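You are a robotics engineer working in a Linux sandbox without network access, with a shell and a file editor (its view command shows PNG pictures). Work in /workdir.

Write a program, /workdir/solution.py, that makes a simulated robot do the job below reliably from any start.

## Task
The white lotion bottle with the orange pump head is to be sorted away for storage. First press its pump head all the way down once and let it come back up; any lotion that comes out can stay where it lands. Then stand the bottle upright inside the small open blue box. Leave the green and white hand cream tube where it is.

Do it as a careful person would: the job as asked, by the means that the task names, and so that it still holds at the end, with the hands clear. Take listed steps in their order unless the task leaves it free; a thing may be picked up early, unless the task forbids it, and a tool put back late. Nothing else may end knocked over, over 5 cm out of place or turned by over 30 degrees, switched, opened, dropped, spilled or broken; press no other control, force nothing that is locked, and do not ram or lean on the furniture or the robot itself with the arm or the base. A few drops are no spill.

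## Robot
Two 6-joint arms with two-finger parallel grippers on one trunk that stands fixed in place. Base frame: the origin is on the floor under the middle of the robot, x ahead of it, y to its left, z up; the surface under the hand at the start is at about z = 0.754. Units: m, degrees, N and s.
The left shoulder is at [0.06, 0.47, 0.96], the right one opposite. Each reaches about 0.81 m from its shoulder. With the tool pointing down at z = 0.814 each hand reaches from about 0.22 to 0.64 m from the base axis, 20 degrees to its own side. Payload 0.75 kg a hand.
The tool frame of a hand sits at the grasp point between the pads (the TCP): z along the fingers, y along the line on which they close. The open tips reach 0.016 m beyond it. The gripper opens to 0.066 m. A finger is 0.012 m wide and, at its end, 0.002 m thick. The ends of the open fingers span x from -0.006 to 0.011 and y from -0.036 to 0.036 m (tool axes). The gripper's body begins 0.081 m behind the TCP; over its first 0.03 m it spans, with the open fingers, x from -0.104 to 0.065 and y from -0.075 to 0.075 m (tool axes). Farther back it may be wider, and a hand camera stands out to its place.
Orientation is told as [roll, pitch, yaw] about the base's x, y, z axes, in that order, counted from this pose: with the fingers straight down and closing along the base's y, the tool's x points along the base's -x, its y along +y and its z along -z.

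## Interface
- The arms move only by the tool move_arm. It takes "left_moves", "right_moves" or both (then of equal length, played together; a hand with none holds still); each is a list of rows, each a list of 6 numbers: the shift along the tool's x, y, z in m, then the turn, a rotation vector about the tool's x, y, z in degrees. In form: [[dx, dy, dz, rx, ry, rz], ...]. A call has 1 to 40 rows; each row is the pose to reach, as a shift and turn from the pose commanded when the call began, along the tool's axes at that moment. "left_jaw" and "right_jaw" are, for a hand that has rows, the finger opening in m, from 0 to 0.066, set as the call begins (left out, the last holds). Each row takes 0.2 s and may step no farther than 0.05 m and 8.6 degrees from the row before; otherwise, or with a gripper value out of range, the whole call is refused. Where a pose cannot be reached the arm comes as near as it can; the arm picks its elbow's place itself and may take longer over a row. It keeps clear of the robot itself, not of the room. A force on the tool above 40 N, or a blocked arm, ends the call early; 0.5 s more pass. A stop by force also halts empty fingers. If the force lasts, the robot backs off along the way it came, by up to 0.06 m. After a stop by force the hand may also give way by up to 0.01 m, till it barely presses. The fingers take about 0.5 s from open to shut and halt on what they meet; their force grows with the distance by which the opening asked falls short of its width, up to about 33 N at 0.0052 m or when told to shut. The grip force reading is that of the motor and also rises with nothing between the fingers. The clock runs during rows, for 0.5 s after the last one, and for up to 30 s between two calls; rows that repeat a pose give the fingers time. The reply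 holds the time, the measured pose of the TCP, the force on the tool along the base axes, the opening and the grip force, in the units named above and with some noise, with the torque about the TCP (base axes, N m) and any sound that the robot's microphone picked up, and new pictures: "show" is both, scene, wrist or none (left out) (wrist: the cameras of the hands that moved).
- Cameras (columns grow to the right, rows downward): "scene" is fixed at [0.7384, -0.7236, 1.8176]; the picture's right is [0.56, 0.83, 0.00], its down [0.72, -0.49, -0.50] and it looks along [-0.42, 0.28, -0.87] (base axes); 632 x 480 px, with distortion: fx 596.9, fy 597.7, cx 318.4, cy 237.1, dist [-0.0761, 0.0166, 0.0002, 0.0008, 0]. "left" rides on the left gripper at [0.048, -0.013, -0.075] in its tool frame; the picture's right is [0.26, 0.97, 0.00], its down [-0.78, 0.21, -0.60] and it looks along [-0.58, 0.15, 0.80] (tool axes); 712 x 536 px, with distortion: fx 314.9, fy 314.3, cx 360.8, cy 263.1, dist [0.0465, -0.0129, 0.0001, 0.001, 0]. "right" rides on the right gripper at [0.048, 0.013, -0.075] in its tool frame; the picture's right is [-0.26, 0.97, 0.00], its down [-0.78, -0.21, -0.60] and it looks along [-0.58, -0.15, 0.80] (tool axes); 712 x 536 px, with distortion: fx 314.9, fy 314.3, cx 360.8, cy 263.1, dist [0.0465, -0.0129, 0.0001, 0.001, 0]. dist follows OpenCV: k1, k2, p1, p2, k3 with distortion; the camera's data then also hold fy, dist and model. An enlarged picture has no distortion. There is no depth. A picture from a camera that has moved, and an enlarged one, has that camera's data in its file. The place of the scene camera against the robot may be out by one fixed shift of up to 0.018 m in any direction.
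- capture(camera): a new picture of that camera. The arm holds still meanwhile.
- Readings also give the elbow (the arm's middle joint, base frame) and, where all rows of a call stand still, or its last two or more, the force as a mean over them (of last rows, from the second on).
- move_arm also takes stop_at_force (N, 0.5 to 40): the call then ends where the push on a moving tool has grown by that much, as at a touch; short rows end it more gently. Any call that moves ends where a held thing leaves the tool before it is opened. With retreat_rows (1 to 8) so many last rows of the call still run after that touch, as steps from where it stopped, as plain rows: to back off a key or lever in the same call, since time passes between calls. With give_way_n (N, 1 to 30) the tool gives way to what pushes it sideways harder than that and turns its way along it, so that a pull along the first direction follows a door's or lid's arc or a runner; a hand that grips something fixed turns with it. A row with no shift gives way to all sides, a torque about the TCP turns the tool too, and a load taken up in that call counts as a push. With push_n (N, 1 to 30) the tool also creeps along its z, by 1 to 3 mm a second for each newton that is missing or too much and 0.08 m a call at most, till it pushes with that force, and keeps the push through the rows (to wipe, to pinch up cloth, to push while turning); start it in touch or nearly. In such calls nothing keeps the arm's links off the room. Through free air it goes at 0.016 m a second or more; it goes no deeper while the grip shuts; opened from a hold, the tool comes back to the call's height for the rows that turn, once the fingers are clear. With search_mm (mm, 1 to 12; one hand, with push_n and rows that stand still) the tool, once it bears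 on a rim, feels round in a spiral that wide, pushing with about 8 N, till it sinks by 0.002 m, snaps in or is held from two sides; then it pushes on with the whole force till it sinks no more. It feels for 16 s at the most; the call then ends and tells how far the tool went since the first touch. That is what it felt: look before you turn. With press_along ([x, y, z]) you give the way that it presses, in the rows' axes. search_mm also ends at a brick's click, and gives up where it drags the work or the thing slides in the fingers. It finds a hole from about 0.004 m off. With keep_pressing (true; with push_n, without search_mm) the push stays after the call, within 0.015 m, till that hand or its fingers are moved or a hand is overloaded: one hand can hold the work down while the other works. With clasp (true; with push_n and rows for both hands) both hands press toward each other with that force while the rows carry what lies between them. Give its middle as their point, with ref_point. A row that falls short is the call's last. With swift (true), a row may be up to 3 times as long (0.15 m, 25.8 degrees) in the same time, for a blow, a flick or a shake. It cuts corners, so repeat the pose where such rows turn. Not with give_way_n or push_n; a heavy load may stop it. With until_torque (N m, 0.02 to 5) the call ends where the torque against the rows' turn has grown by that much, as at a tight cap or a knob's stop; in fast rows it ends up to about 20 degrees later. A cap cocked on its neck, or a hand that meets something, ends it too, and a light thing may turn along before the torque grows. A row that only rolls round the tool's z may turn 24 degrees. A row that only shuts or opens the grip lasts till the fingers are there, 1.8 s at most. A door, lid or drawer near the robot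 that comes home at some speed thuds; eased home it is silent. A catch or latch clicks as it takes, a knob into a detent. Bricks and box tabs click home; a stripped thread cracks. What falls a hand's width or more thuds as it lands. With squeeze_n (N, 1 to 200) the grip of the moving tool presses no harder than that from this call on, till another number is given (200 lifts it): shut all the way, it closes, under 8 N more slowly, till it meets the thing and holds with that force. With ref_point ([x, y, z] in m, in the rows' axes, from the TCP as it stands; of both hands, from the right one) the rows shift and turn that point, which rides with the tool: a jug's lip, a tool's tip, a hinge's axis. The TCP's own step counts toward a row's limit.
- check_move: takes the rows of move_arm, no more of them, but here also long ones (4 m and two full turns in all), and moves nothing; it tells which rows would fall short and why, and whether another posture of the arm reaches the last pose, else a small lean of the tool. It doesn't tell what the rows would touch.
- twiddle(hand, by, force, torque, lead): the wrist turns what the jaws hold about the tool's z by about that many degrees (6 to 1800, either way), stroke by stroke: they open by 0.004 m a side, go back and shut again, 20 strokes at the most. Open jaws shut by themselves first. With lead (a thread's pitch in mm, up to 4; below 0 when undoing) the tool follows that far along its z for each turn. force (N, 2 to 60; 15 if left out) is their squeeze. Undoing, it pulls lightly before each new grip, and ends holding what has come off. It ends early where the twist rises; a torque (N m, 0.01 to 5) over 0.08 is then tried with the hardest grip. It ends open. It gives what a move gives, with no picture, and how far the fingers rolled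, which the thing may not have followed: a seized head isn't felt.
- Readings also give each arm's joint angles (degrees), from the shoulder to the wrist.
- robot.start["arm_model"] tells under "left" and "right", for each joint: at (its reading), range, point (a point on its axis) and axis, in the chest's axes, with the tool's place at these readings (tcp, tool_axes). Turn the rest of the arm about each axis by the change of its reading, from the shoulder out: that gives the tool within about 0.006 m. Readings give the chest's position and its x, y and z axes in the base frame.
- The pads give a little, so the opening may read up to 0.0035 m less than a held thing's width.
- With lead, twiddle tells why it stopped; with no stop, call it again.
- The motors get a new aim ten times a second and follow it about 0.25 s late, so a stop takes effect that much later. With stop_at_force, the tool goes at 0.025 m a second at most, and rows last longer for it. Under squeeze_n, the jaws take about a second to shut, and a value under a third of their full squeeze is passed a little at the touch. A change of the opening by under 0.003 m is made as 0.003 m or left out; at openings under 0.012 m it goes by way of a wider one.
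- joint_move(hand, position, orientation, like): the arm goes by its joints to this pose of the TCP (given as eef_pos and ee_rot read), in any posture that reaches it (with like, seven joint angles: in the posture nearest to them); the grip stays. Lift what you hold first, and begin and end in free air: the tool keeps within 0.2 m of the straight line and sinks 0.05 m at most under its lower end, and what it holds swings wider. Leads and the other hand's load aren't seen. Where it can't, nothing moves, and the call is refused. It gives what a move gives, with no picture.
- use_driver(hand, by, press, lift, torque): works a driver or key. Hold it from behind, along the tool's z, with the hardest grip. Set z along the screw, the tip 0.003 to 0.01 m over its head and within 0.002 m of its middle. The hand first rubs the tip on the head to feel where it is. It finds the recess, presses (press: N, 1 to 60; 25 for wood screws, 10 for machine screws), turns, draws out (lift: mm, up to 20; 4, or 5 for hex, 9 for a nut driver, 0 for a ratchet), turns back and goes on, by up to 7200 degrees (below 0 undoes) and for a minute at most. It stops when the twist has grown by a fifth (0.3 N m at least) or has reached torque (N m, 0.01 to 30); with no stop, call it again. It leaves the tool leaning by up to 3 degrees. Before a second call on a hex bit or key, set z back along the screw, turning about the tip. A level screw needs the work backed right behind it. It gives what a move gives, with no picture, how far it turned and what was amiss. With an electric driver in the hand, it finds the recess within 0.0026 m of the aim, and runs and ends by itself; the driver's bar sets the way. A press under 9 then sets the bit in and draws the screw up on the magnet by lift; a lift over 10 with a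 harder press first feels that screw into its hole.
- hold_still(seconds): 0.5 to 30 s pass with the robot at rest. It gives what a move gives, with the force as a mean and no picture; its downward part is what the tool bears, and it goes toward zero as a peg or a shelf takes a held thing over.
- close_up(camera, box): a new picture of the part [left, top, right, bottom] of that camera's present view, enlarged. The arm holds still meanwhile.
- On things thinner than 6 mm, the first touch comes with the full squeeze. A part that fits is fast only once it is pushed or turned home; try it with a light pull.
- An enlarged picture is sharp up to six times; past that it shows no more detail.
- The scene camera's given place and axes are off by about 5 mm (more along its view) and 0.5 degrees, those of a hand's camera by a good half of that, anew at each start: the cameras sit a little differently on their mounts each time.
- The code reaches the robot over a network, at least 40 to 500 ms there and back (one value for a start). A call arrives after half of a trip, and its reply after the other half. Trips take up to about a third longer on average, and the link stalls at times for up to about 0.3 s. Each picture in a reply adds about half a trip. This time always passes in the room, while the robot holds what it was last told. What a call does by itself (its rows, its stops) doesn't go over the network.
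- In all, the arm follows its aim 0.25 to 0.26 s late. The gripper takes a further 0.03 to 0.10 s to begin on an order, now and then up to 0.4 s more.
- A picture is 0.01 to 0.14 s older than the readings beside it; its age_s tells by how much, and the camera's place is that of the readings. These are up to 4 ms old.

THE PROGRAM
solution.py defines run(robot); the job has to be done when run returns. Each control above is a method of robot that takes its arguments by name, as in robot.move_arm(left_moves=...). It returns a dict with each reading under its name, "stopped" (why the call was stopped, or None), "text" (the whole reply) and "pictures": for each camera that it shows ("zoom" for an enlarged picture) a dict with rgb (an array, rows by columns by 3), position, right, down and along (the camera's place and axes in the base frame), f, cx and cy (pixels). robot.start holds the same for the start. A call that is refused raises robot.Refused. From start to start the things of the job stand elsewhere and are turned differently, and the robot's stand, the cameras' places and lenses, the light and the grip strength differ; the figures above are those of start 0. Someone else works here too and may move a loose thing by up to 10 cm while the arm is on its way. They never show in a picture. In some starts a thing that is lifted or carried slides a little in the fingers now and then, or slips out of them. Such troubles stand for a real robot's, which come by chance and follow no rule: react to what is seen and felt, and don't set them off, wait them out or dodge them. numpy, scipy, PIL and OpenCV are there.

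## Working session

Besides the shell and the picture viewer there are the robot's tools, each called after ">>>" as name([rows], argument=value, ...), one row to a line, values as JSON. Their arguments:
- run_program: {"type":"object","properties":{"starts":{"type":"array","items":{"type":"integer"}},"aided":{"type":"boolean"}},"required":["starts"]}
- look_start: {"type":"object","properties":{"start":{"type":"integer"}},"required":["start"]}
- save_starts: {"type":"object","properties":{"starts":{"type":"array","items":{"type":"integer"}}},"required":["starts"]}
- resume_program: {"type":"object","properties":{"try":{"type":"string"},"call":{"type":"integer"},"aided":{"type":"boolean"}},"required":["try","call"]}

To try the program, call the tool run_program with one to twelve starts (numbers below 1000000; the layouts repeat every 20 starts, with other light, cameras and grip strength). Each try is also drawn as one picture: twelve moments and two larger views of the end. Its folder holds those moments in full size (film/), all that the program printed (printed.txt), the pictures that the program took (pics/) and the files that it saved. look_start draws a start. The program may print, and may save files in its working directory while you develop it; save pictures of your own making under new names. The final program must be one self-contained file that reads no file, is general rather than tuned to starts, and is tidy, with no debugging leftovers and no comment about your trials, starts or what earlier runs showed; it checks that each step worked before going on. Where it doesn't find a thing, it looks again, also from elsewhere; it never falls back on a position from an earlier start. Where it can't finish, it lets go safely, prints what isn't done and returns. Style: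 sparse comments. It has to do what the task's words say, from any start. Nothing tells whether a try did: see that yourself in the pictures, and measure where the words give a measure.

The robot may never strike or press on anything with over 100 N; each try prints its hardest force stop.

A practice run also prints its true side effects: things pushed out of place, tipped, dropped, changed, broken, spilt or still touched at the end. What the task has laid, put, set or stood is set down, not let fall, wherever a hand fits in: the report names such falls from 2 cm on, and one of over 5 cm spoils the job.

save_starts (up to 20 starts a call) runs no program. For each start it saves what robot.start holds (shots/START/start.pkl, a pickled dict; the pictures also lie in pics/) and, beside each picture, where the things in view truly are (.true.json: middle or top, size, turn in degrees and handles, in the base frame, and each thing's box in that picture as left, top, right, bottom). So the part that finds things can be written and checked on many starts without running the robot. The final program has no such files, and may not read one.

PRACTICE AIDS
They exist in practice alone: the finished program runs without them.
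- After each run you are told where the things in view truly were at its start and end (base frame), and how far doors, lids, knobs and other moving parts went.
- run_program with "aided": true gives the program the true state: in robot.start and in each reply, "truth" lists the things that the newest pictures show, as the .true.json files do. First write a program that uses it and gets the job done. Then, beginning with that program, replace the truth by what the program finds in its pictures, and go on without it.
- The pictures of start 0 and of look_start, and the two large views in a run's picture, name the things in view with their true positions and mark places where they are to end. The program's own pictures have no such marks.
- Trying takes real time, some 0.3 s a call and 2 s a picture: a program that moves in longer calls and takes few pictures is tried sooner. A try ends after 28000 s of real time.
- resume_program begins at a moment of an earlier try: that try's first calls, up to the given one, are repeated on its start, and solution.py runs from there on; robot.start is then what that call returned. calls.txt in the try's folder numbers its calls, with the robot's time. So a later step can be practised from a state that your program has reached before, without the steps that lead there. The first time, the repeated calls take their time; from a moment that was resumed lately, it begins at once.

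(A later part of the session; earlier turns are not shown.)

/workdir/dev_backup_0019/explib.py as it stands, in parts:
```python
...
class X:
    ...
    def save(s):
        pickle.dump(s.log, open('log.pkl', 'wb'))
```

>>> run_program(starts=[200,221,242,263,284,305,326,347,368,389])

```text
start 200: the program ran to its end; ended at 138 s after 139 calls; force stops 0; side effects: none; picture: runs/031_start200/film.png
truly, at the start (base frame, m): body lotion pump bottle pump middle [0.515, 0.062, 0.947], slid to -0.0 (shut 0.0, open 0.013); body lotion pump bottle middle [0.51, 0.054, 0.838], turned -124.0 degrees; card box top [0.567, -0.213, 0.753], turned -141.0 degrees; white plastic pouch middle [0.223, 0.644, 0.755]; upper organiser drawer middle [0.66, 0.708, 0.816], slid to 0.0 (shut 0.0, open 0.13); gift box middle [0.567, -0.213, 0.775], turned -141.0 degrees
truly, at the end (base frame, m): body lotion pump bottle pump middle [0.571, -0.21, 0.951], slid to -0.0 (shut 0.0, open 0.013); body lotion pump bottle middle [0.567, -0.219, 0.842], turned -116.0 degrees; card box top [0.567, -0.213, 0.753], turned -141.0 degrees; hand cream tube middle [0.32, 0.185, 0.819], turned -47.0 degrees
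truly, parts that move: body lotion pump bottle pump slides from 0 (shut) to 13 (open) mm: -0 at the start, -0 to 13 on the way, -0 at the end; upper organiser drawer slides from 0 (shut) to 130 (open) mm: 0 at the start, 0 to 0 on the way, 0 at the end; binder clip jaw turns from 0 (shut) to 40 (open) degrees: -0 at the start, -0 to -0 on the way, -0 at the end

start 221: the program ran to its end; ended at 128 s after 123 calls; force stops 0; side effects: none; picture: runs/031_start221/film.png
truly, at the start (base frame, m): body lotion pump bottle pump middle [0.365, 0.04, 0.951], slid to -0.0 (shut 0.0, open 0.013); body lotion pump bottle middle [0.359, 0.048, 0.841], turned 128.0 degrees; card box top [0.549, 0.0, 0.756], turned -25.0 degrees; hand cream tube middle [0.305, 0.154, 0.822], turned -51.0 degrees; gift box middle [0.549, 0.0, 0.778], turned -25.0 degrees
truly, at the end (base frame, m): body lotion pump bottle pump middle [0.556, -0.008, 0.955], slid to -0.0 (shut 0.0, open 0.013); body lotion pump bottle middle [0.547, -0.004, 0.845], turned 157.0 degrees; hand cream tube middle [0.305, 0.154, 0.822], turned -51.0 degrees
truly, parts that move: body lotion pump bottle pump slides from 0 (shut) to 13 (open) mm: -0 at the start, -0 to 13 on the way, -0 at the end; binder clip jaw turns from 0 (shut) to 40 (open) degrees: -0 at the start, -0 to -0 on the way, -0 at the end

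start 242: the program ran to its end; ended at 225 s after 238 calls; force stops 0; side effects: none; picture: runs/031_start242/film.png
truly, at the start (base frame, m): body lotion pump bottle pump middle [0.456, 0.13, 0.943], slid to -0.0 (shut 0.0, open 0.013); body lotion pump bottle middle [0.449, 0.137, 0.834], turned 134.0 degrees; card box top [0.548, -0.131, 0.749], turned -77.0 degrees; hand cream tube middle [0.311, 0.255, 0.815], turned -51.0 degrees; gift box middle [0.548, -0.131, 0.771], turned -77.0 degrees
truly, at the end (base frame, m): body lotion pump bottle pump middle [0.557, -0.13, 0.947], slid to -0.0 (shut 0.0, open 0.013); body lotion pump bottle middle [0.548, -0.13, 0.838], turned 180.0 degrees; card box top [0.548, -0.131, 0.749], turned -77.0 degrees; hand cream tube middle [0.311, 0.255, 0.815], turned -51.0 degrees
truly, parts that move: body lotion pump bottle pump slides from 0 (shut) to 13 (open) mm: -0 at the start, -0 to 13 on the way, -0 at the end; binder clip jaw turns from 0 (shut) to 40 (open) degrees: -0 at the start, -0 to -0 on the way, -0 at the end
Trying again: the bottle has slid in the fingers
Trying again: the bottle slipped out of the fingers

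start 263: the program ran to its end; ended at 107 s after 127 calls; force stops 0; side effects: none; picture: runs/031_start263/film.png
truly, at the start (base frame, m): body lotion pump bottle pump middle [0.411, 0.098, 0.94], slid to -0.0 (shut 0.0, open 0.013); body lotion pump bottle middle [0.415, 0.089, 0.83], turned -65.0 degrees; card box top [0.577, 0.01, 0.745], turned -128.0 degrees; hand cream tube middle [0.279, 0.253, 0.811], turned -44.0 degrees
truly, at the end (base frame, m): body lotion pump bottle pump middle [0.57, 0.013, 0.944], slid to -0.0 (shut 0.0, open 0.013); body lotion pump bottle middle [0.577, 0.006, 0.834], turned -45.0 degrees; hand cream tube middle [0.279, 0.253, 0.811], turned -44.0 degrees
truly, parts that move: body lotion pump bottle pump slides from 0 (shut) to 13 (open) mm: -0 at the start, -0 to 13 on the way, -0 at the end; binder clip jaw turns from 0 (shut) to 40 (open) degrees: -0 at the start, -0 to -0 on the way, -0 at the end

start 284: the program ran to its end; ended at 144 s after 135 calls; force stops 0; side effects: none; picture: runs/031_start284/film.png
truly, at the start (base frame, m): body lotion pump bottle pump middle [0.469, 0.179, 0.943], slid to -0.0 (shut 0.0, open 0.013); body lotion pump bottle middle [0.478, 0.183, 0.833], turned 24.0 degrees; card box top [0.486, -0.056, 0.748], turned -102.0 degrees; hand cream tube middle [0.321, 0.26, 0.814], turned -44.0 degrees; gift box middle [0.486, -0.056, 0.77], turned -102.0 degrees
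truly, at the end (base frame, m): body lotion pump bottle pump middle [0.477, -0.063, 0.947], slid to -0.0 (shut 0.0, open 0.013); body lotion pump bottle middle [0.486, -0.059, 0.837], turned 29.0 degrees; hand cream tube middle [0.321, 0.26, 0.814], turned -44.0 degrees
truly, parts that move: body lotion pump bottle pump slides from 0 (shut) to 13 (open) mm: -0 at the start, -0 to 13 on the way, -0 at the end

start 305: the program ran to its end; ended at 123 s after 135 calls; force stops 0; side effects: none; picture: runs/031_start305/film.png
truly, at the start (base frame, m): body lotion pump bottle pump middle [0.435, 0.071, 0.946], slid to -0.0 (shut 0.0, open 0.013); body lotion pump bottle middle [0.434, 0.081, 0.836], turned 97.0 degrees; card box top [0.576, -0.206, 0.751], turned -141.0 degrees; white plastic pouch middle [0.269, 0.597, 0.753]; hand cream tube middle [0.283, 0.06, 0.817], turned -47.0 degrees; clear tape middle [0.314, 0.548, 0.756]
truly, at the end (base frame, m): body lotion pump bottle pump middle [0.576, -0.217, 0.95], slid to -0.0 (shut 0.0, open 0.013); body lotion pump bottle middle [0.578, -0.208, 0.84], turned 78.0 degrees; card box top [0.576, -0.206, 0.751], turned -141.0 degrees; hand cream tube middle [0.283, 0.06, 0.817], turned -47.0 degrees
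truly, parts that move: body lotion pump bottle pump slides from 0 (shut) to 13 (open) mm: -0 at the start, -0 to 13 on the way, -0 at the end; binder clip jaw turns from 0 (shut) to 40 (open) degrees: -0 at the start, -0 to -0 on the way, -0 at the end

start 326: the program ran to its end; ended at 132 s after 151 calls; force stops 0; side effects: none; picture: runs/031_start326/film.png
truly, at the start (base frame, m): body lotion pump bottle pump middle [0.387, 0.109, 0.939], slid to -0.0 (shut 0.0, open 0.013); body lotion pump bottle middle [0.395, 0.115, 0.829], turned 40.0 degrees; card box top [0.495, -0.061, 0.744], turned -11.0 degrees; hand cream tube middle [0.27, 0.118, 0.81], turned -45.0 degrees; gift box middle [0.495, -0.061, 0.766], turned -11.0 degrees
truly, at the end (base frame, m): body lotion pump bottle pump middle [0.492, -0.07, 0.943], slid to -0.0 (shut 0.0, open 0.013); body lotion pump bottle middle [0.497, -0.061, 0.833], turned 64.0 degrees; card box top [0.495, -0.061, 0.744], turned -11.0 degrees; hand cream tube middle [0.27, 0.118, 0.81], turned -45.0 degrees
truly, parts that move: body lotion pump bottle pump slides from 0 (shut) to 13 (open) mm: -0 at the start, -0 to 13 on the way, -0 at the end; binder clip jaw turns from 0 (shut) to 40 (open) degrees: -0 at the start, -0 to -0 on the way, -0 at the end

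start 347: the program ran to its end; ended at 147 s after 169 calls; force stops 0; side effects: none; picture: runs/031_start347/film.png
truly, at the start (base frame, m): body lotion pump bottle pump middle [0.432, 0.136, 0.948], slid to -0.0 (shut 0.0, open 0.013); body lotion pump bottle middle [0.432, 0.146, 0.838], turned 90.0 degrees; card box top [0.63, -0.065, 0.754], turned -162.0 degrees; hand cream tube middle [0.412, 0.291, 0.82], turned -44.0 degrees
truly, at the end (base frame, m): body lotion pump bottle pump middle [0.625, -0.074, 0.952], slid to -0.0 (shut 0.0, open 0.013); body lotion pump bottle middle [0.629, -0.065, 0.842], turned 64.0 degrees; hand cream tube middle [0.412, 0.291, 0.82], turned -44.0 degrees
truly, parts that move: body lotion pump bottle pump slides from 0 (shut) to 13 (open) mm: -0 at the start, -0 to 13 on the way, -0 at the end; binder clip jaw turns from 0 (shut) to 40 (open) degrees: -0 at the start, -0 to -0 on the way, -0 at the end

start 368: the program ran to its end; ended at 123 s after 118 calls; force stops 0; side effects: none; picture: runs/031_start368/film.png
truly, at the start (base frame, m): body lotion pump bottle pump middle [0.228, 0.201, 0.939], slid to -0.0 (shut 0.0, open 0.013); body lotion pump bottle middle [0.23, 0.191, 0.829], turned -79.0 degrees; card box top [0.503, 0.041, 0.745], turned 173.0 degrees; hand cream tube middle [0.198, 0.325, 0.811], turned -43.0 degrees
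truly, at the end (base frame, m): body lotion pump bottle pump middle [0.498, 0.047, 0.943], slid to -0.0 (shut 0.0, open 0.013); body lotion pump bottle middle [0.505, 0.04, 0.833], turned -45.0 degrees; card box top [0.503, 0.041, 0.745], turned 173.0 degrees; hand cream tube middle [0.198, 0.325, 0.811], turned -43.0 degrees
truly, parts that move: body lotion pump bottle pump slides from 0 (shut) to 13 (open) mm: -0 at the start, -0 to 13 on the way, -0 at the end; binder clip jaw turns from 0 (shut) to 40 (open) degrees: -0 at the start, -0 to -0 on the way, -0 at the end

start 389: the program ran to its end; ended at 96 s after 124 calls; force stops 0; side effects: lotion pump is still touched; picture: runs/031_start389/film.png
truly, at the start (base frame, m): body lotion pump bottle pump middle [0.446, 0.204, 0.941], slid to -0.0 (shut 0.0, open 0.013); body lotion pump bottle middle [0.456, 0.204, 0.831], turned 5.0 degrees; card box top [0.463, -0.057, 0.747], turned 87.0 degrees; hand cream tube middle [0.311, 0.217, 0.813], turned -46.0 degrees; gift box middle [0.463, -0.057, 0.769], turned 87.0 degrees
truly, at the end (base frame, m): body lotion pump bottle pump middle [0.215, 0.288, 1.101], slid to -0.0 (shut 0.0, open 0.013); body lotion pump bottle middle [0.214, 0.272, 0.991], turned -53.0 degrees; card box top [0.463, -0.057, 0.747], turned 87.0 degrees; hand cream tube middle [0.311, 0.217, 0.813], turned -46.0 degrees
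truly, parts that move: body lotion pump bottle pump slides from 0 (shut) to 13 (open) mm: -0 at the start, -0 to 13 on the way, -0 at the end
Trying again: the bottle has slid in the fingers
Trying again: the bottle has moved
Trying again: the bottle has moved
Trying again: the bottle has moved
Stopping: no arm can bring the bottle to the box
Not done: the bottle doesn't stand in the blue box.
```

View /workdir/runs/031_start389/film.png

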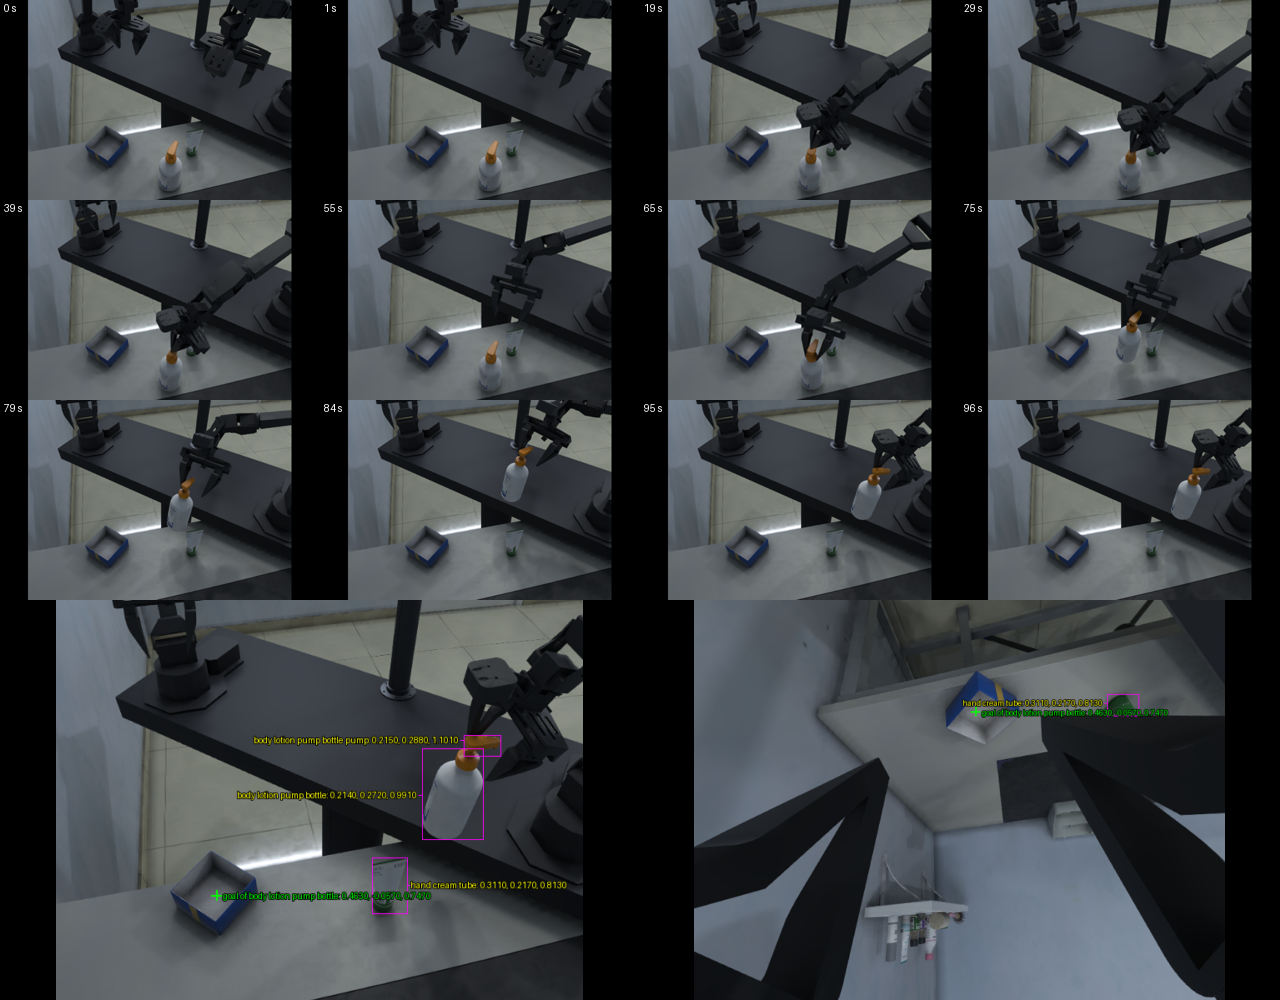

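```bash
cd /workdir/runs/031_start389 && cut -c1-220 calls.txt | sed -n 55,130p; ls pics | tail -50 | tr '\n' ' '
```

```text
55 48.0 s move_arm
56 48.1 s capture
57 48.4 s capture
58 48.7 s close_up
59 48.8 s close_up
60 49.2 s capture
61 50.8 s move_arm
62 53.6 s move_arm
63 54.8 s move_arm
64 54.8 s capture
65 56.0 s move_arm
66 56.0 s capture
67 58.4 s move_arm
68 58.4 s capture
69 60.3 s move_arm
70 60.3 s capture
71 61.8 s move_arm
72 61.9 s capture
73 63.6 s move_arm
74 63.6 s capture
75 65.5 s move_arm
76 65.5 s capture
77 66.8 s move_arm
78 66.8 s capture
79 67.0 s capture
80 67.1 s capture
81 68.4 s move_arm
82 68.4 s capture
83 68.6 s capture
84 70.1 s move_arm
85 71.4 s move_arm
86 73.6 s move_arm
87 73.6 s capture
88 73.7 s close_up
89 74.0 s close_up
90 74.2 s close_up
91 74.6 s capture
92 75.6 s move_arm
93 77.4 s move_arm
94 77.4 s capture
95 77.6 s capture
96 77.7 s close_up
97 78.1 s close_up
98 78.3 s close_up
99 78.7 s capture
100 79.7 s move_arm
101 81.5 s move_arm
102 82.4 s move_arm
103 82.5 s capture
104 82.7 s capture
105 82.8 s close_up
106 83.1 s close_up
107 83.3 s close_up
108 83.7 s capture
109 84.7 s move_arm
110 86.4 s move_arm
111 86.5 s capture
112 87.0 s capture
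113 87.1 s close_up
114 90.7 s move_arm
115 90.7 s capture
116 90.8 s close_up
117 91.2 s capture
118 91.3 s close_up
119 94.5 s move_arm
120 94.5 s capture
121 94.7 s close_up
122 95.1 s close_up
123 95.2 s close_up
124 95.6 s capture
103_scene.json 103_scene.png 106_left.json 106_left.png 107_scene.json 107_scene.png 108_zoom.json 108_zoom.png 109_zoom.json 109_zoom.png 110_zoom.json 110_zoom.png 111_scene.json 111_scene.png 115_left.json 115_left.png 116_scene.json 116_scene.png 117_zoom.json 117_zoom.png 118_zoom.json 118_zoom.png 119_zoom.json 119_zoom.png 120_scene.json 120_scene.png 123_left.json 123_left.png 124_scene.json 124_scene.png 125_zoom.json 125_zoom.png 127_scene.json 127_scene.png 128_zoom.json 128_zoom.png 129_left.json 129_left.png 130_zoom.json 130_zoom.png 132_scene.json 132_scene.png 133_zoom.json 133_zoom.png 134_zoom.json 134_zoom.png 135_zoom.json 135_zoom.png 136_scene.json 136_scene.png 
```

```bash
cd /workdir/runs/031_start389 && ls pics | grep png | tr '\n' ' '; python3 - <<'E'
from PIL import Image
import glob
fs=sorted(glob.glob('pics/*_left.png'))[-9:]
print(fs)
W=Image.new('RGB',(712*3//2*1+356,268*3))
W=Image.new('RGB',(474*3,357*3))
for i,f in enumerate(fs):
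    W.paste(Image.open(f).resize((474,357)),(474*(i%3),357*(i//3)))
W.save('/workdir/dev/m389.png')
E
```

```text
000_left.png 000_right.png 000_scene.png 001_scene.png 002_zoom.png 003_scene.png 004_zoom.png 008_left.png 011_left.png 015_left.png 022_left.png 024_left.png 026_left.png 029_left.png 031_left.png 033_left.png 035_left.png 038_left.png 040_left.png 042_left.png 044_left.png 047_left.png 049_left.png 051_left.png 053_left.png 064_left.png 065_left.png 066_zoom.png 067_zoom.png 068_scene.png 073_left.png 075_left.png 077_left.png 080_left.png 082_left.png 084_left.png 087_left.png 089_left.png 090_left.png 091_left.png 093_left.png 094_left.png 099_scene.png 100_zoom.png 101_zoom.png 102_zoom.png 103_scene.png 106_left.png 107_scene.png 108_zoom.png 109_zoom.png 110_zoom.png 111_scene.png 115_left.png 116_scene.png 117_zoom.png 118_zoom.png 119_zoom.png 120_scene.png 123_left.png 124_scene.png 125_zoom.png 127_scene.png 128_zoom.png 129_left.png 130_zoom.png 132_scene.png 133_zoom.png 134_zoom.png 135_zoom.png 136_scene.png ['pics/089_left.png', 'pics/090_left.png', 'pics/091_left.png', 'pics/093_left.png', 'pics/094_left.png', 'pics/106_left.png', 'pics/115_left.png', 'pics/123_left.png', 'pics/129_left.png']
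```

View /workdir/dev/m389.png

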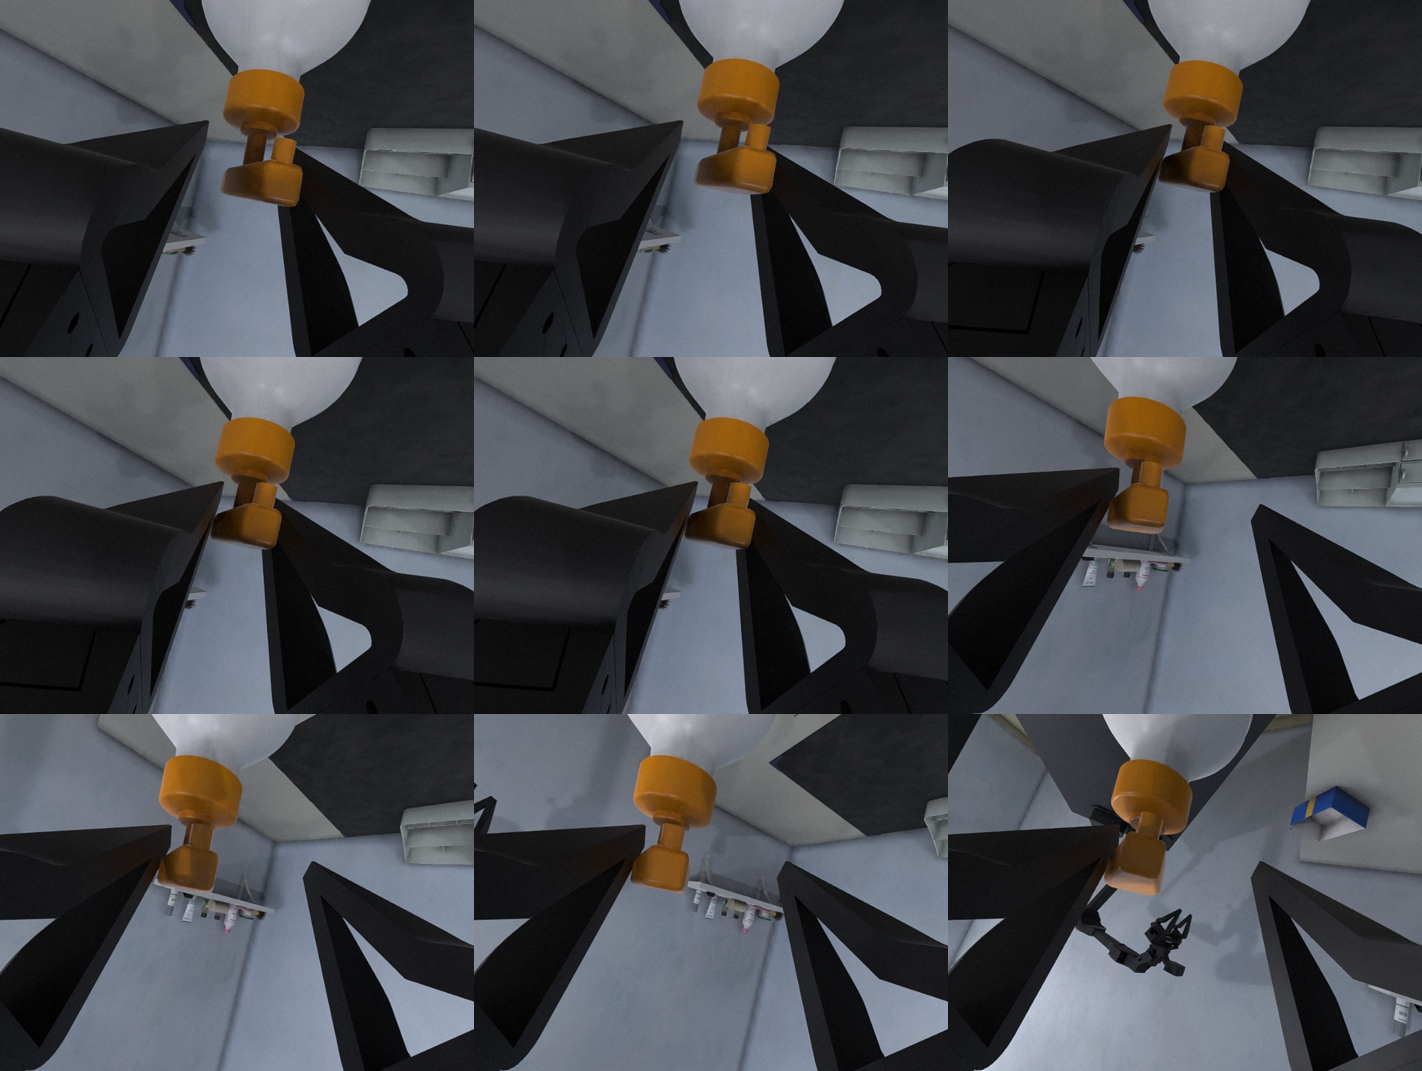

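```bash
cd /workdir && cp dev/final.py dev/good_v2.py && sed -n 1,140p dev/p1_vision.py
```

```text
"""Press the lotion pump once, then stand the bottle in the blue box."""
from contextlib import suppress
from dataclasses import dataclass, replace
from itertools import product

import cv2
import numpy as np
from scipy.ndimage import map_coordinates
from scipy.optimize import least_squares
from scipy.spatial.transform import Rotation

UP = np.array([0.0, 0.0, 1.0])
TOOL_DOWN = np.diag([-1.0, 1.0, -1.0])
ROUGH_TABLE_Z = 0.75
ROOM_GREY = np.array([0.97, 1.0, 0.98])

# The bottle, in heights above its foot.
HEAD_TOP = 0.205
COLLAR_MID = 0.165
COLLAR_RADIUS = 0.0162
BODY_RADIUS = 0.036
STROKE = 0.013

BOX_HALF = 0.055
BOX_HEIGHT = 0.053
BOX_FLOOR = 0.004
TUBE_HEIGHT = 0.14
TUBE_RADIUS = 0.032

JAW_OPEN = 0.066
JAW_EMPTY = 0.004
# A finger's outline in tool axes, y counted from its pad: inner edge, tip, outer ridge.
FINGER = np.array([[-22.6, 5.8, -42.2], [-3.1, 0.7, 15.8], [7.4, 0.9, 16.3], [14.2, 15.3, -17.2]]) / 1000


def unit(v):
    return v / (np.linalg.norm(v, axis=-1, keepdims=True) + 1e-12)


def turn(vector):
    return Rotation.from_rotvec(vector).as_matrix()


def rotvec(matrix):
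    return Rotation.from_matrix(matrix).as_rotvec()


def turn_between(a, b):
    axis = np.cross(a, b)
    return turn(unit(axis) * np.arctan2(np.linalg.norm(axis), a @ b))


def flat(v):
    return float(np.hypot(v[0], v[1]))


def bearing(v):
    return float(np.degrees(np.arctan2(v[1], v[0])))


def lathe(profile, x=0.0):
    a = np.linspace(0, 2 * np.pi, 32, endpoint=False)
    return np.vstack([np.c_[x + r * np.cos(a), r * np.sin(a), np.full(32, z)] for r, z in profile])


def head_shape():
    points = []
    for inset, z in ((0.7, 194.7), (0, 195.4), (0, 204.3), (0.7, 205.0)):
        for x, y in ((-10 + inset, 8.3), (-8.5, 9.8 - inset), (4.8, 10.8 - inset),
                     (36.4, 5 - inset), (37.6 - inset, 3.8)):
            points += [(x, y, z), (x, -y, z)]
    return np.array(points)


def from_collar(*parts_mm):
    return [part / 1000 - COLLAR_MID * UP for part in parts_mm]


# Convex parts about the collar's middle, with the nozzle along x.
FIXED_PARTS = from_collar(lathe([(15.7, 157.9), (16.2, 158.4), (16.2, 171.8), (7, 174.5)]),
                          lathe([(6.8, 172), (6.8, 177.2), (6.3, 177.7)]),
                          lathe([(4, 177), (4, 192)]))
SLIDING_PARTS = from_collar(head_shape(), lathe([(2.6, 188.3), (2.6, 197)], 34.8), lathe([(4, 190), (4, 196)]))
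BODY, = from_collar(lathe([(31, 0), (34.5, 2), (36, 6), (36, 118), (35, 125), (32, 131), (17, 150)]))


@dataclass
class Bottle:
    collar: np.ndarray
    axes: np.ndarray
    sunk: float = 0.0
    quality: float = 0.0

    def at(self, height, ahead=0.0):
        return self.collar + self.axes @ [ahead, 0, height - COLLAR_MID]

    def place(self, part):
        return part @ self.axes.T + self.collar

    def pump(self):
        return [self.place(p) for p in FIXED_PARTS + [p - self.sunk * UP for p in SLIDING_PARTS]]

    @property
    def lean(self):
        return float(np.degrees(np.arccos(np.clip(self.axes[2, 2], -1, 1))))


@dataclass
class Box:
    centre: np.ndarray
    yaw: float
    quality: float

    def gap(self, foot):
        """The room between the walls and a bottle that stands at foot."""
        beyond = np.abs((foot - self.centre) @ turn(self.yaw * UP)) - BOX_HALF
        return flat(np.maximum(beyond, 0)) - BODY_RADIUS


def white_balance(rgb):
    """The gains that turn the brighter half of a wide picture grey."""
    colours = cv2.blur(rgb.astype(np.float32), (5, 5)).reshape(-1, 3) + 1
    bright = colours[colours[:, 1] >= np.median(colours[:, 1])]
    return np.clip(ROOM_GREY / np.median(bright / bright[:, 1:2], 0), 0.7, 1.4).astype(np.float32)


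class View:
    """An undistorted picture with its camera; the rows of axes are right, down and along."""

    def __init__(self, picture, position, axes, gains=1):
        self.position, self.axes = position, axes
        self.lens = np.array([[picture["f"], 0, picture["cx"]],
                              [0, picture.get("fy", picture["f"]), picture["cy"]], [0, 0, 1]])
        rgb = np.ascontiguousarray(picture["rgb"])
        self.clear = np.ones(rgb.shape[:2], np.uint8)
        if picture.get("dist") is not None:
            dist = np.array(picture["dist"], float)
            rgb, self.clear = cv2.undistort(rgb, self.lens, dist), cv2.undistort(self.clear, self.lens, dist)
        self.clear = cv2.erode(self.clear, np.ones((3, 3)), borderValue=0)
        self.rgb = cv2.GaussianBlur(rgb.astype(np.float32) * gains / 255, (0, 0), 0.8)
```

```bash
cd /workdir && cat > dev/xhead.py <<'E'
import numpy as np
from scipy.spatial.transform import Rotation as R
from PIL import Image
np.set_printoptions(precision=1, suppress=True)
def run(robot):
    S = {'r': robot.hold_still(seconds=0.5)}
    side = min(('left', 'right'), key=lambda s: S['r'][s + '_eef_pos'][2])
    def A():
        return R.from_euler('xyz', S['r'][side + '_ee_rot'], degrees=True).as_matrix() @ np.diag([-1, 1, -1])
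    def go(tag, rows, jaw=None, **k):
        if jaw is not None:
            k[side + '_jaw'] = jaw
        k[side + '_moves'] = [list(map(float, x)) for x in rows]
        r = S['r'] = robot.move_arm(**k)
        T = {t['name'][-5:]: t for t in r['truth'] if 'body lotion' in t['name']}
        out = []
        if len(T) == 2:
            ax = -np.array(T[' pump']['axis']); ax /= np.linalg.norm(ax)
            c = np.array(T['ottle']['centre'])
            head = c + ax * 0.115
            S['rel'] = (head - r[side + '_eef_pos']) @ A()
            out = ['foot', (c - ax * 0.085) * 1000, 'head in tool', S['rel'] * 1000, 'lean %.1f sunk %.1f' % (np.degrees(np.arccos(min(1, ax[2]))), T[' pump']['now'] * 1000)]
        print(tag, np.array(r[side + '_eef_pos']) * 1000, np.array(r[side + '_ee_rot']), r[side + '_grip_width'], (r['stopped'] or '')[:30], *out)
    def mv(d=(0, 0, 0), w=(0, 0, 0), dt=(0, 0, 0), wt=(0, 0, 0), n=1, rest=1):
        row = np.r_[np.array(d) @ A() + dt, np.array(w) @ A() + wt]
        return [row * (i + 1) / n for i in range(n)] + [row] * rest
    def snap(name, box=None):
        p = robot.close_up(camera=side, box=box)['pictures']['zoom'] if box else robot.capture(camera=side)['pictures'][side]
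        Image.fromarray(p['rgb']).save(name + '.png')
    robot.capture(camera='scene')
    go('still', mv())
E
cat dev/xhead.py - > solution.py <<'E'
    snap('a', [180, 100, 420, 290])
    s = np.sign(S['rel'][1])
    for i in range(5):
        go('roll+', mv(wt=(0, 0, 10), n=2))
    snap('b')
    for i in range(10):
        go('roll-', mv(wt=(0, 0, -10), n=2))
    snap('c')
E
```

```text
(no output)
```

>>> resume_program(try="runs/031_start389", call=84, aided=true)

```text
start 389: the program ran to its end; ended at 90 s after 21 calls; force stops 0; side effects: none; picture: runs/032_start389/film.png
truly, at the start (base frame, m): body lotion pump bottle pump middle [0.446, 0.204, 0.941], slid to -0.0 (shut 0.0, open 0.013); body lotion pump bottle middle [0.456, 0.204, 0.831], turned 5.0 degrees; card box top [0.463, -0.057, 0.747], turned 87.0 degrees; hand cream tube middle [0.311, 0.217, 0.813], turned -46.0 degrees; gift box middle [0.463, -0.057, 0.769], turned 87.0 degrees
truly, at the end (base frame, m): body lotion pump bottle pump middle [0.461, 0.158, 0.941], slid to -0.0 (shut 0.0, open 0.013); body lotion pump bottle middle [0.471, 0.161, 0.831], turned 18.0 degrees; card box top [0.463, -0.057, 0.747], turned 87.0 degrees; hand cream tube middle [0.311, 0.217, 0.813], turned -46.0 degrees; gift box middle [0.463, -0.057, 0.769], turned 87.0 degrees
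truly, parts that move: body lotion pump bottle pump slides from 0 (shut) to 13 (open) mm: -0 at the start, -0 to 13 on the way, -0 at the end
still [445.1 192.5 942. ] [ -4.6 -48.8   8.9] 0.0657  foot [460.  175.5 747. ] head in tool [-12.3 -12.7   7.6] lean 1.7 sunk -0.0
roll+ [446.4 191.8 945.6] [  6.1 -49.2  -5.7] 0.0657  foot [458.8 174.5 747. ] head in tool [ -8.5 -11.    6.7] lean 1.8 sunk -0.0
roll+ [446.1 191.7 947.6] [ 16.7 -47.4 -20. ] 0.0657  foot [459.8 175.3 747. ] head in tool [ -9.9 -10.7   9. ] lean 1.3 sunk -0.0
roll+ [446.5 191.  951. ] [ 26.  -44.1 -33.2] 0.0657  foot [459.7 175.5 747.1] head in tool [-6.4 -7.9  9.4] lean 2.1 sunk -0.0
roll+ [446.6 191.  951. ] [ 33.8 -39.1 -44.8] 0.0657  foot [459.  175.2 747. ] head in tool [-11.9  -9.1  11.7] lean 0.6 sunk -0.0
roll+ [446.8 190.4 952.9] [ 39.7 -33.4 -54.8] 0.0654  foot [457.8 176.3 747. ] head in tool [-8.  -6.7 10.5] lean 1.3 sunk -0.0
roll- [446.7 190.5 952.7] [ 34.3 -38.9 -45.7] 0.0657  foot [457. 177. 747.] head in tool [ -9.5 -10.2  11.2] lean 0.0 sunk -0.0
roll- [446.7 190.4 952.7] [ 26.2 -44.2 -33.6] 0.0657  foot [456.2 176.2 747. ] head in tool [ -7.7 -10.3  12.2] lean 0.8 sunk -0.0
roll- [446.6 190.4 952.6] [ 16.7 -47.8 -20.4] 0.0657  foot [452.6 166.9 749.2] head in tool [ -8.6 -10.1  13. ] lean 4.1 sunk -0.0
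roll- [446.8 191.7 951.9] [  5.9 -49.5  -5.8] 0.0657  foot [457.4 157.6 753.6] head in tool [-11.8 -11.6  12.2] lean 6.6 sunk -0.0
roll- [447.  191.7 952.1] [ -6.3 -49.5  10.2] 0.0657  foot [460.5 167.9 758.2] head in tool [-15.4 -14.   10.9] lean 3.8 sunk -0.0
roll- [446.7 191.9 951.8] [-17.  -47.4  24.6] 0.0657  foot [464.3 160.6 762.5] head in tool [-17.7 -15.1  10.1] lean 6.4 sunk -0.0
roll- [446.7 191.8 951.8] [-26.7 -43.6  38.1] 0.0657  foot [470.7 161.5 749.4] head in tool [ -4.5 -14.2  17.2] lean 5.9 sunk -0.0
roll- [447.4 190.8 953.2] [-35.1 -38.4  50.1] 0.0657  foot [470.7 161.4 748.4] head in tool [  0.7 -14.3  18.2] lean 5.3 sunk -0.0
roll- [447.2 190.9 953. ] [-40.5 -32.3  59.6] 0.0657  foot [470.7 161.2 747. ] head in tool [ 15.1 -25.   18.2] lean 1.3 sunk -0.0
roll- [447.2 190.8 953.2] [-44.8 -25.4  68.3] 0.0657  foot [471. 161. 746.] head in tool [ 20.2 -24.6  22.2] lean 0.0 sunk -0.0
```

```bash
cd /workdir/runs/032_start389 && ls; python3 - <<'E'
from PIL import Image
import glob
fs=[glob.glob('**/'+n+'.png',recursive=True)[0] for n in 'abc']
W=Image.new('RGB',(712*2,536))
W.paste(Image.open(fs[0]).resize((712,536)),(0,0))
W.paste(Image.open(fs[1]).resize((712,536)),(712,0))
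W.save('/workdir/dev/m389.png')
E
```

```text
a.png
b.png
c.png
calls.txt
film
film.png
pics
printed.txt
solution.py
```

View /workdir/dev/m389.png

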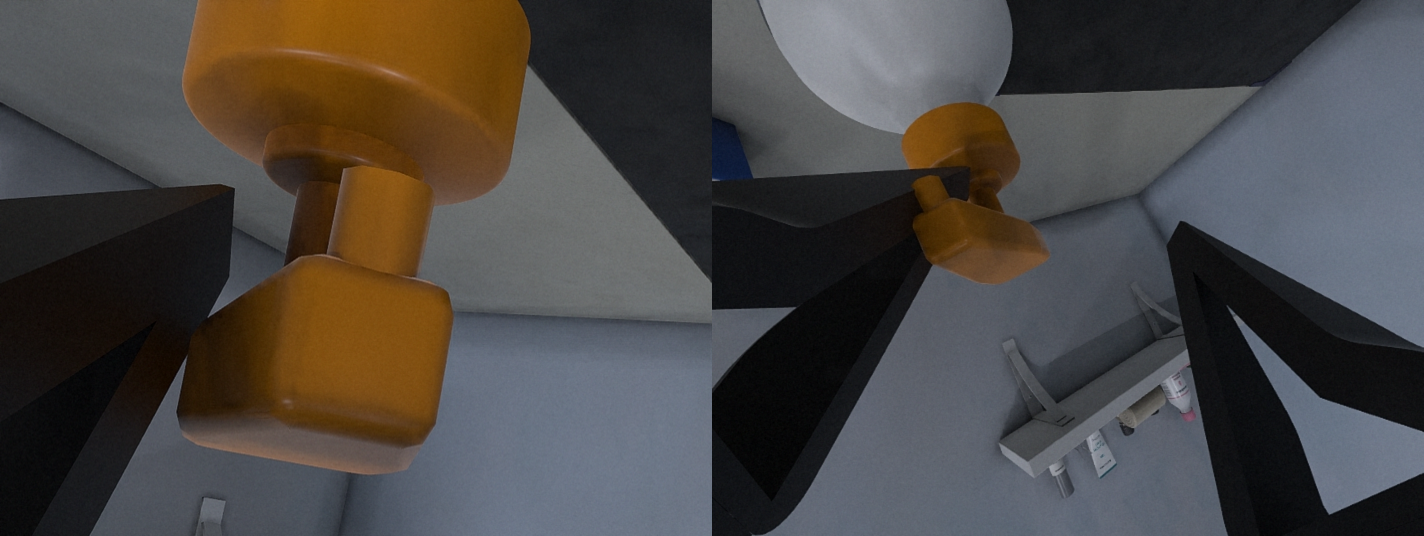

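```bash
cd /workdir && cat dev/xhead.py - > solution.py <<'E'
    go('soft', mv(rest=6), jaw=0, squeeze_n=2)
    w = S['r'][side + '_grip_width']
    for i in range(4):
        go('open', mv(rest=2), jaw=w + 0.004 * (i + 1))
    go('open', mv(rest=3), jaw=0.066)
    go('back', mv(dt=(0, 0, -0.015), n=3))
E
```

```text
(no output)
```

>>> resume_program(try="runs/031_start389", call=83, aided=true)

```text
start 389: the program ran to its end; ended at 80 s after 10 calls; force stops 0; side effects: lotion pump is still touched; picture: runs/033_start389/film.png
truly, at the start (base frame, m): body lotion pump bottle pump middle [0.446, 0.204, 0.941], slid to -0.0 (shut 0.0, open 0.013); body lotion pump bottle middle [0.456, 0.204, 0.831], turned 5.0 degrees; card box top [0.463, -0.057, 0.747], turned 87.0 degrees; hand cream tube middle [0.311, 0.217, 0.813], turned -46.0 degrees; gift box middle [0.463, -0.057, 0.769], turned 87.0 degrees
truly, at the end (base frame, m): body lotion pump bottle pump middle [0.44, 0.178, 0.942], slid to -0.0 (shut 0.0, open 0.013); body lotion pump bottle middle [0.454, 0.171, 0.833], turned 2.0 degrees; card box top [0.463, -0.057, 0.747], turned 87.0 degrees; hand cream tube middle [0.311, 0.217, 0.813], turned -46.0 degrees; gift box middle [0.463, -0.057, 0.769], turned 87.0 degrees
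truly, parts that move: body lotion pump bottle pump slides from 0 (shut) to 13 (open) mm: -0 at the start, -0 to 13 on the way, -0 at the end
still [445.5 192.2 940.9] [ -6.7 -49.3  10.9] 0.0198  foot [456. 203. 747.] head in tool [-12.7   9.2   4.3] lean 0.0 sunk -0.0
soft [446.  192.  941.4] [ -6.6 -49.5  10.6] 0.0201  foot [457.  203.8 748. ] head in tool [-13.2   8.2   4.4] lean 0.6 sunk -0.0
open [445.6 192.1 940.9] [ -6.7 -49.4  10.9] 0.0243  foot [457.8 197.3 747. ] head in tool [-12.3   7.6   4.2] lean 1.3 sunk -0.0
open [446.  192.  941.3] [ -6.6 -49.5  10.7] 0.0285  foot [458.8 192.5 747. ] head in tool [-12.    4.9   4.8] lean 1.8 sunk -0.0
open [445.7 192.1 941. ] [ -6.7 -49.4  10.8] 0.0323  foot [458.8 191.5 747. ] head in tool [-12.3   3.8   4.8] lean 1.8 sunk -0.0
open [445.5 192.1 940.8] [ -6.6 -49.3  10.7] 0.0365  foot [458.8 191.3 747. ] head in tool [-12.3   1.6   4.7] lean 1.3 sunk -0.0
open [445.9 192.2 941.4] [ -6.4 -49.5  10.5] 0.0661  foot [460.8 170.8 748.1] head in tool [-11.8 -13.1   5.4] lean 2.9 sunk -0.0
back [437.1 190.  942.8] [ -5.2 -49.2   9.7] 0.0661  foot [456.5 165.1 748.2] head in tool [-11.1 -12.5   6.6] lean 4.4 sunk -0.0
```

>>> resume_program(try="runs/028_start119", call=648, aided=true)

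```text
start 119: the program ran to its end; ended at 859 s after 10 calls; force stops 0; side effects: none; picture: runs/034_start119/film.png
truly, at the start (base frame, m): body lotion pump bottle pump middle [0.389, -0.761, 0.957], slid to -0.0 (shut 0.0, open 0.013); body lotion pump bottle middle [0.392, -0.77, 0.847], turned -71.0 degrees; card box top [0.28, -1.045, 0.762], turned 56.0 degrees
truly, at the end (base frame, m): body lotion pump bottle pump middle [0.265, -1.042, 0.961], slid to -0.0 (shut 0.0, open 0.013); body lotion pump bottle middle [0.268, -1.051, 0.851], turned -70.0 degrees; card box top [0.271, -1.051, 0.762], turned 57.0 degrees; gift box middle [0.271, -1.051, 0.784], turned 57.0 degrees; binder clip middle [0.441, -1.152, 1.156], turned -49.0 degrees; glue stick middle [0.374, -1.204, 1.197], turned 141.0 degrees; muscle gel tube middle [0.437, -1.254, 1.204], turned 141.0 degrees; bandage roll middle [0.543, -1.233, 1.171]
truly, parts that move: body lotion pump bottle pump slides from 0 (shut) to 13 (open) mm: -0 at the start, -0 to 13 on the way, -0 at the end
still [  269.9 -1050.3   956.7] [  4.6 -33.  -72.7] 0.0192  foot [  273.2 -1039.5   767. ] head in tool [-3.   7.3 -9.7] lean 1.8 sunk -0.0
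soft [  269.7 -1050.3   956.7] [  4.4 -33.  -72.6] 0.02  foot [  273.2 -1041.3   767. ] head in tool [-3.   7.5 -9.8] lean 1.3 sunk -0.0
open [  270.7 -1051.    957.4] [  4.6 -33.3 -72.7] 0.0242  foot [  266.6 -1050.7   767.1] head in tool [-2.7  5.7 -9.1] lean 2.6 sunk -0.0
open [  270.3 -1051.9   956.8] [  4.3 -33.6 -72.7] 0.0281  foot [  267.3 -1049.8   767. ] head in tool [ -2.7   2.9 -10.3] lean 1.3 sunk -0.0
open [  270.7 -1051.5   956.6] [  4.3 -33.5 -72.4] 0.0322  foot [  267.3 -1050.8   766. ] head in tool [-3.2  2.1 -9. ] lean 1.3 sunk -0.0
open [  270.7 -1051.1   956.3] [  4.3 -33.4 -72.4] 0.0361  foot [  267.2 -1050.8   766. ] head in tool [-3.2 -0.1 -9.6] lean 0.8 sunk -0.0
open [  270.9 -1050.6   955.8] [  4.4 -33.3 -72.4] 0.066  foot [  268. -1051.   766.] head in tool [-5.2 -2.2 -9. ] lean 0.0 sunk -0.0
back [  268.9 -1044.9   949.7] [  4.3 -31.7 -72.4] 0.066  foot [  268. -1051.   766.] head in tool [-13.3  -1.9 -11.1] lean 0.0 sunk -0.0
```

```bash
cd /workdir && cat dev/xhead.py - > solution.py <<'E'
    s = np.sign(S['rel'][1] - 7)
    pivot = np.array([0, s * 0.033, 0.005])
    ax = np.cross(A()[:, 1], [0, 0, 1]); ax /= np.linalg.norm(ax)
    print('side', s)
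    # positive: the free finger goes down, so the stuck pad leans over the head
    for ang in (10, 10, 10, 10, -20, -20):
        go('roll %d' % ang, mv(w=-s * ax * ang, n=3), ref_point=pivot.tolist())
    go('side', mv(dt=(0, s * 0.015, 0), n=3))
    for ang in (-10, -10, -10, -10, 20, 20):
        go('roll %d' % ang, mv(w=-s * ax * ang, n=3), ref_point=pivot.tolist())
    go('side', mv(dt=(0, s * 0.015, 0), n=3))
E
```

```text
(no output)
```

>>> resume_program(try="runs/031_start389", call=84, aided=true)

```text
start 389: the program ran to its end; ended at 91 s after 17 calls; force stops 0; side effects: none; picture: runs/035_start389/film.png
truly, at the start (base frame, m): body lotion pump bottle pump middle [0.446, 0.204, 0.941], slid to -0.0 (shut 0.0, open 0.013); body lotion pump bottle middle [0.456, 0.204, 0.831], turned 5.0 degrees; card box top [0.463, -0.057, 0.747], turned 87.0 degrees; hand cream tube middle [0.311, 0.217, 0.813], turned -46.0 degrees; gift box middle [0.463, -0.057, 0.769], turned 87.0 degrees
truly, at the end (base frame, m): body lotion pump bottle pump middle [0.445, 0.174, 0.941], slid to -0.0 (shut 0.0, open 0.013); body lotion pump bottle middle [0.455, 0.173, 0.831], turned -4.0 degrees; card box top [0.463, -0.057, 0.747], turned 87.0 degrees; hand cream tube middle [0.311, 0.217, 0.813], turned -46.0 degrees; gift box middle [0.463, -0.057, 0.769], turned 87.0 degrees
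truly, parts that move: body lotion pump bottle pump slides from 0 (shut) to 13 (open) mm: -0 at the start, -0 to -0 on the way, -0 at the end
still [445.1 192.5 942. ] [ -4.6 -48.8   8.9] 0.0657  foot [460.  175.5 747. ] head in tool [-12.3 -12.7   7.6] lean 1.7 sunk -0.0
side -1.0
roll 10 [445.8 192.9 961.1] [  7.8 -49.5  -0.5] 0.0657  foot [459.  161.6 761.5] head in tool [ -8.  -10.4   9.3] lean 6.3 sunk -0.0
roll 10 [445.7 190.9 967.3] [ 22.6 -47.5 -11.4] 0.0657  foot [460.8 168.1 762.2] head in tool [ -5.8 -11.2  11.1] lean 4.0 sunk -0.0
roll 10 [446.4 187.9 976.2] [ 35.8 -44.5 -20.7] 0.0657  foot [455.2 174.1 748.2] head in tool [ 12.8 -12.8  24.5] lean 4.0 sunk -0.0
roll 10 [447.3 183.7 982.1] [ 47.3 -39.6 -28.4] 0.0657  foot [455.2 174.2 748.3] head in tool [ 17.7 -15.1  28.1] lean 4.6 sunk -0.0
roll -20 [446.6 185.7 961.2] [ 24.1 -47.  -12.5] 0.0657  foot [456.  174.5 747. ] head in tool [ 3.4 -9.9 14.5] lean 1.7 sunk -0.0
roll -20 [447.2 188.6 950.7] [ -6.2 -49.3  10.3] 0.0657  foot [455.  173.3 747. ] head in tool [ -0.9 -11.7   8. ] lean 1.1 sunk -0.0
side [448.8 178.2 962.3] [ -8.4 -49.9  12.2] 0.0657  foot [455. 173. 746.] head in tool [ 9.3 -4.2 15.1] lean 0.0 sunk -0.0
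roll -10 [449.2 173.8 946.2] [-21.2 -47.7  21.6] 0.0657  foot [455. 173. 746.] head in tool [-3.3 -1.3  4.7] lean 0.0 sunk -0.0
roll -10 [450.  172.3 941.7] [-34.6 -44.   31.5] 0.0657  foot [455. 173. 746.] head in tool [-6.3 -1.6  1.2] lean 0.0 sunk -0.0
roll -10 [450.7 170.4 936. ] [-46.2 -38.9  38.9] 0.0657  foot [455. 173. 746.] head in tool [-10.2  -3.8  -2.7] lean 0.0 sunk -0.0
roll -10 [450.7 169.  936.5] [-50.2 -36.8  41.7] 0.0657  foot [455. 173. 746.] head in tool [-10.4  -3.1  -2.7] lean 0.0 sunk -0.0
roll 20 [448.6 176.8 946.1] [-26.3 -46.3  25.7] 0.0657  foot [455. 173. 746.] head in tool [-2.8 -4.2  5.5] lean 0.0 sunk -0.0
roll 20 [448.6 177.3 967.8] [  1.5 -50.3   5. ] 0.0657  foot [455. 173. 746.] head in tool [12.9 -5.3 18.4] lean 0.0 sunk -0.0
side [449.4 162.6 966.9] [  1.5 -50.2   4.9] 0.0657  foot [455. 173. 746.] head in tool [11.9  9.4 18.6] lean 0.0 sunk -0.0
```

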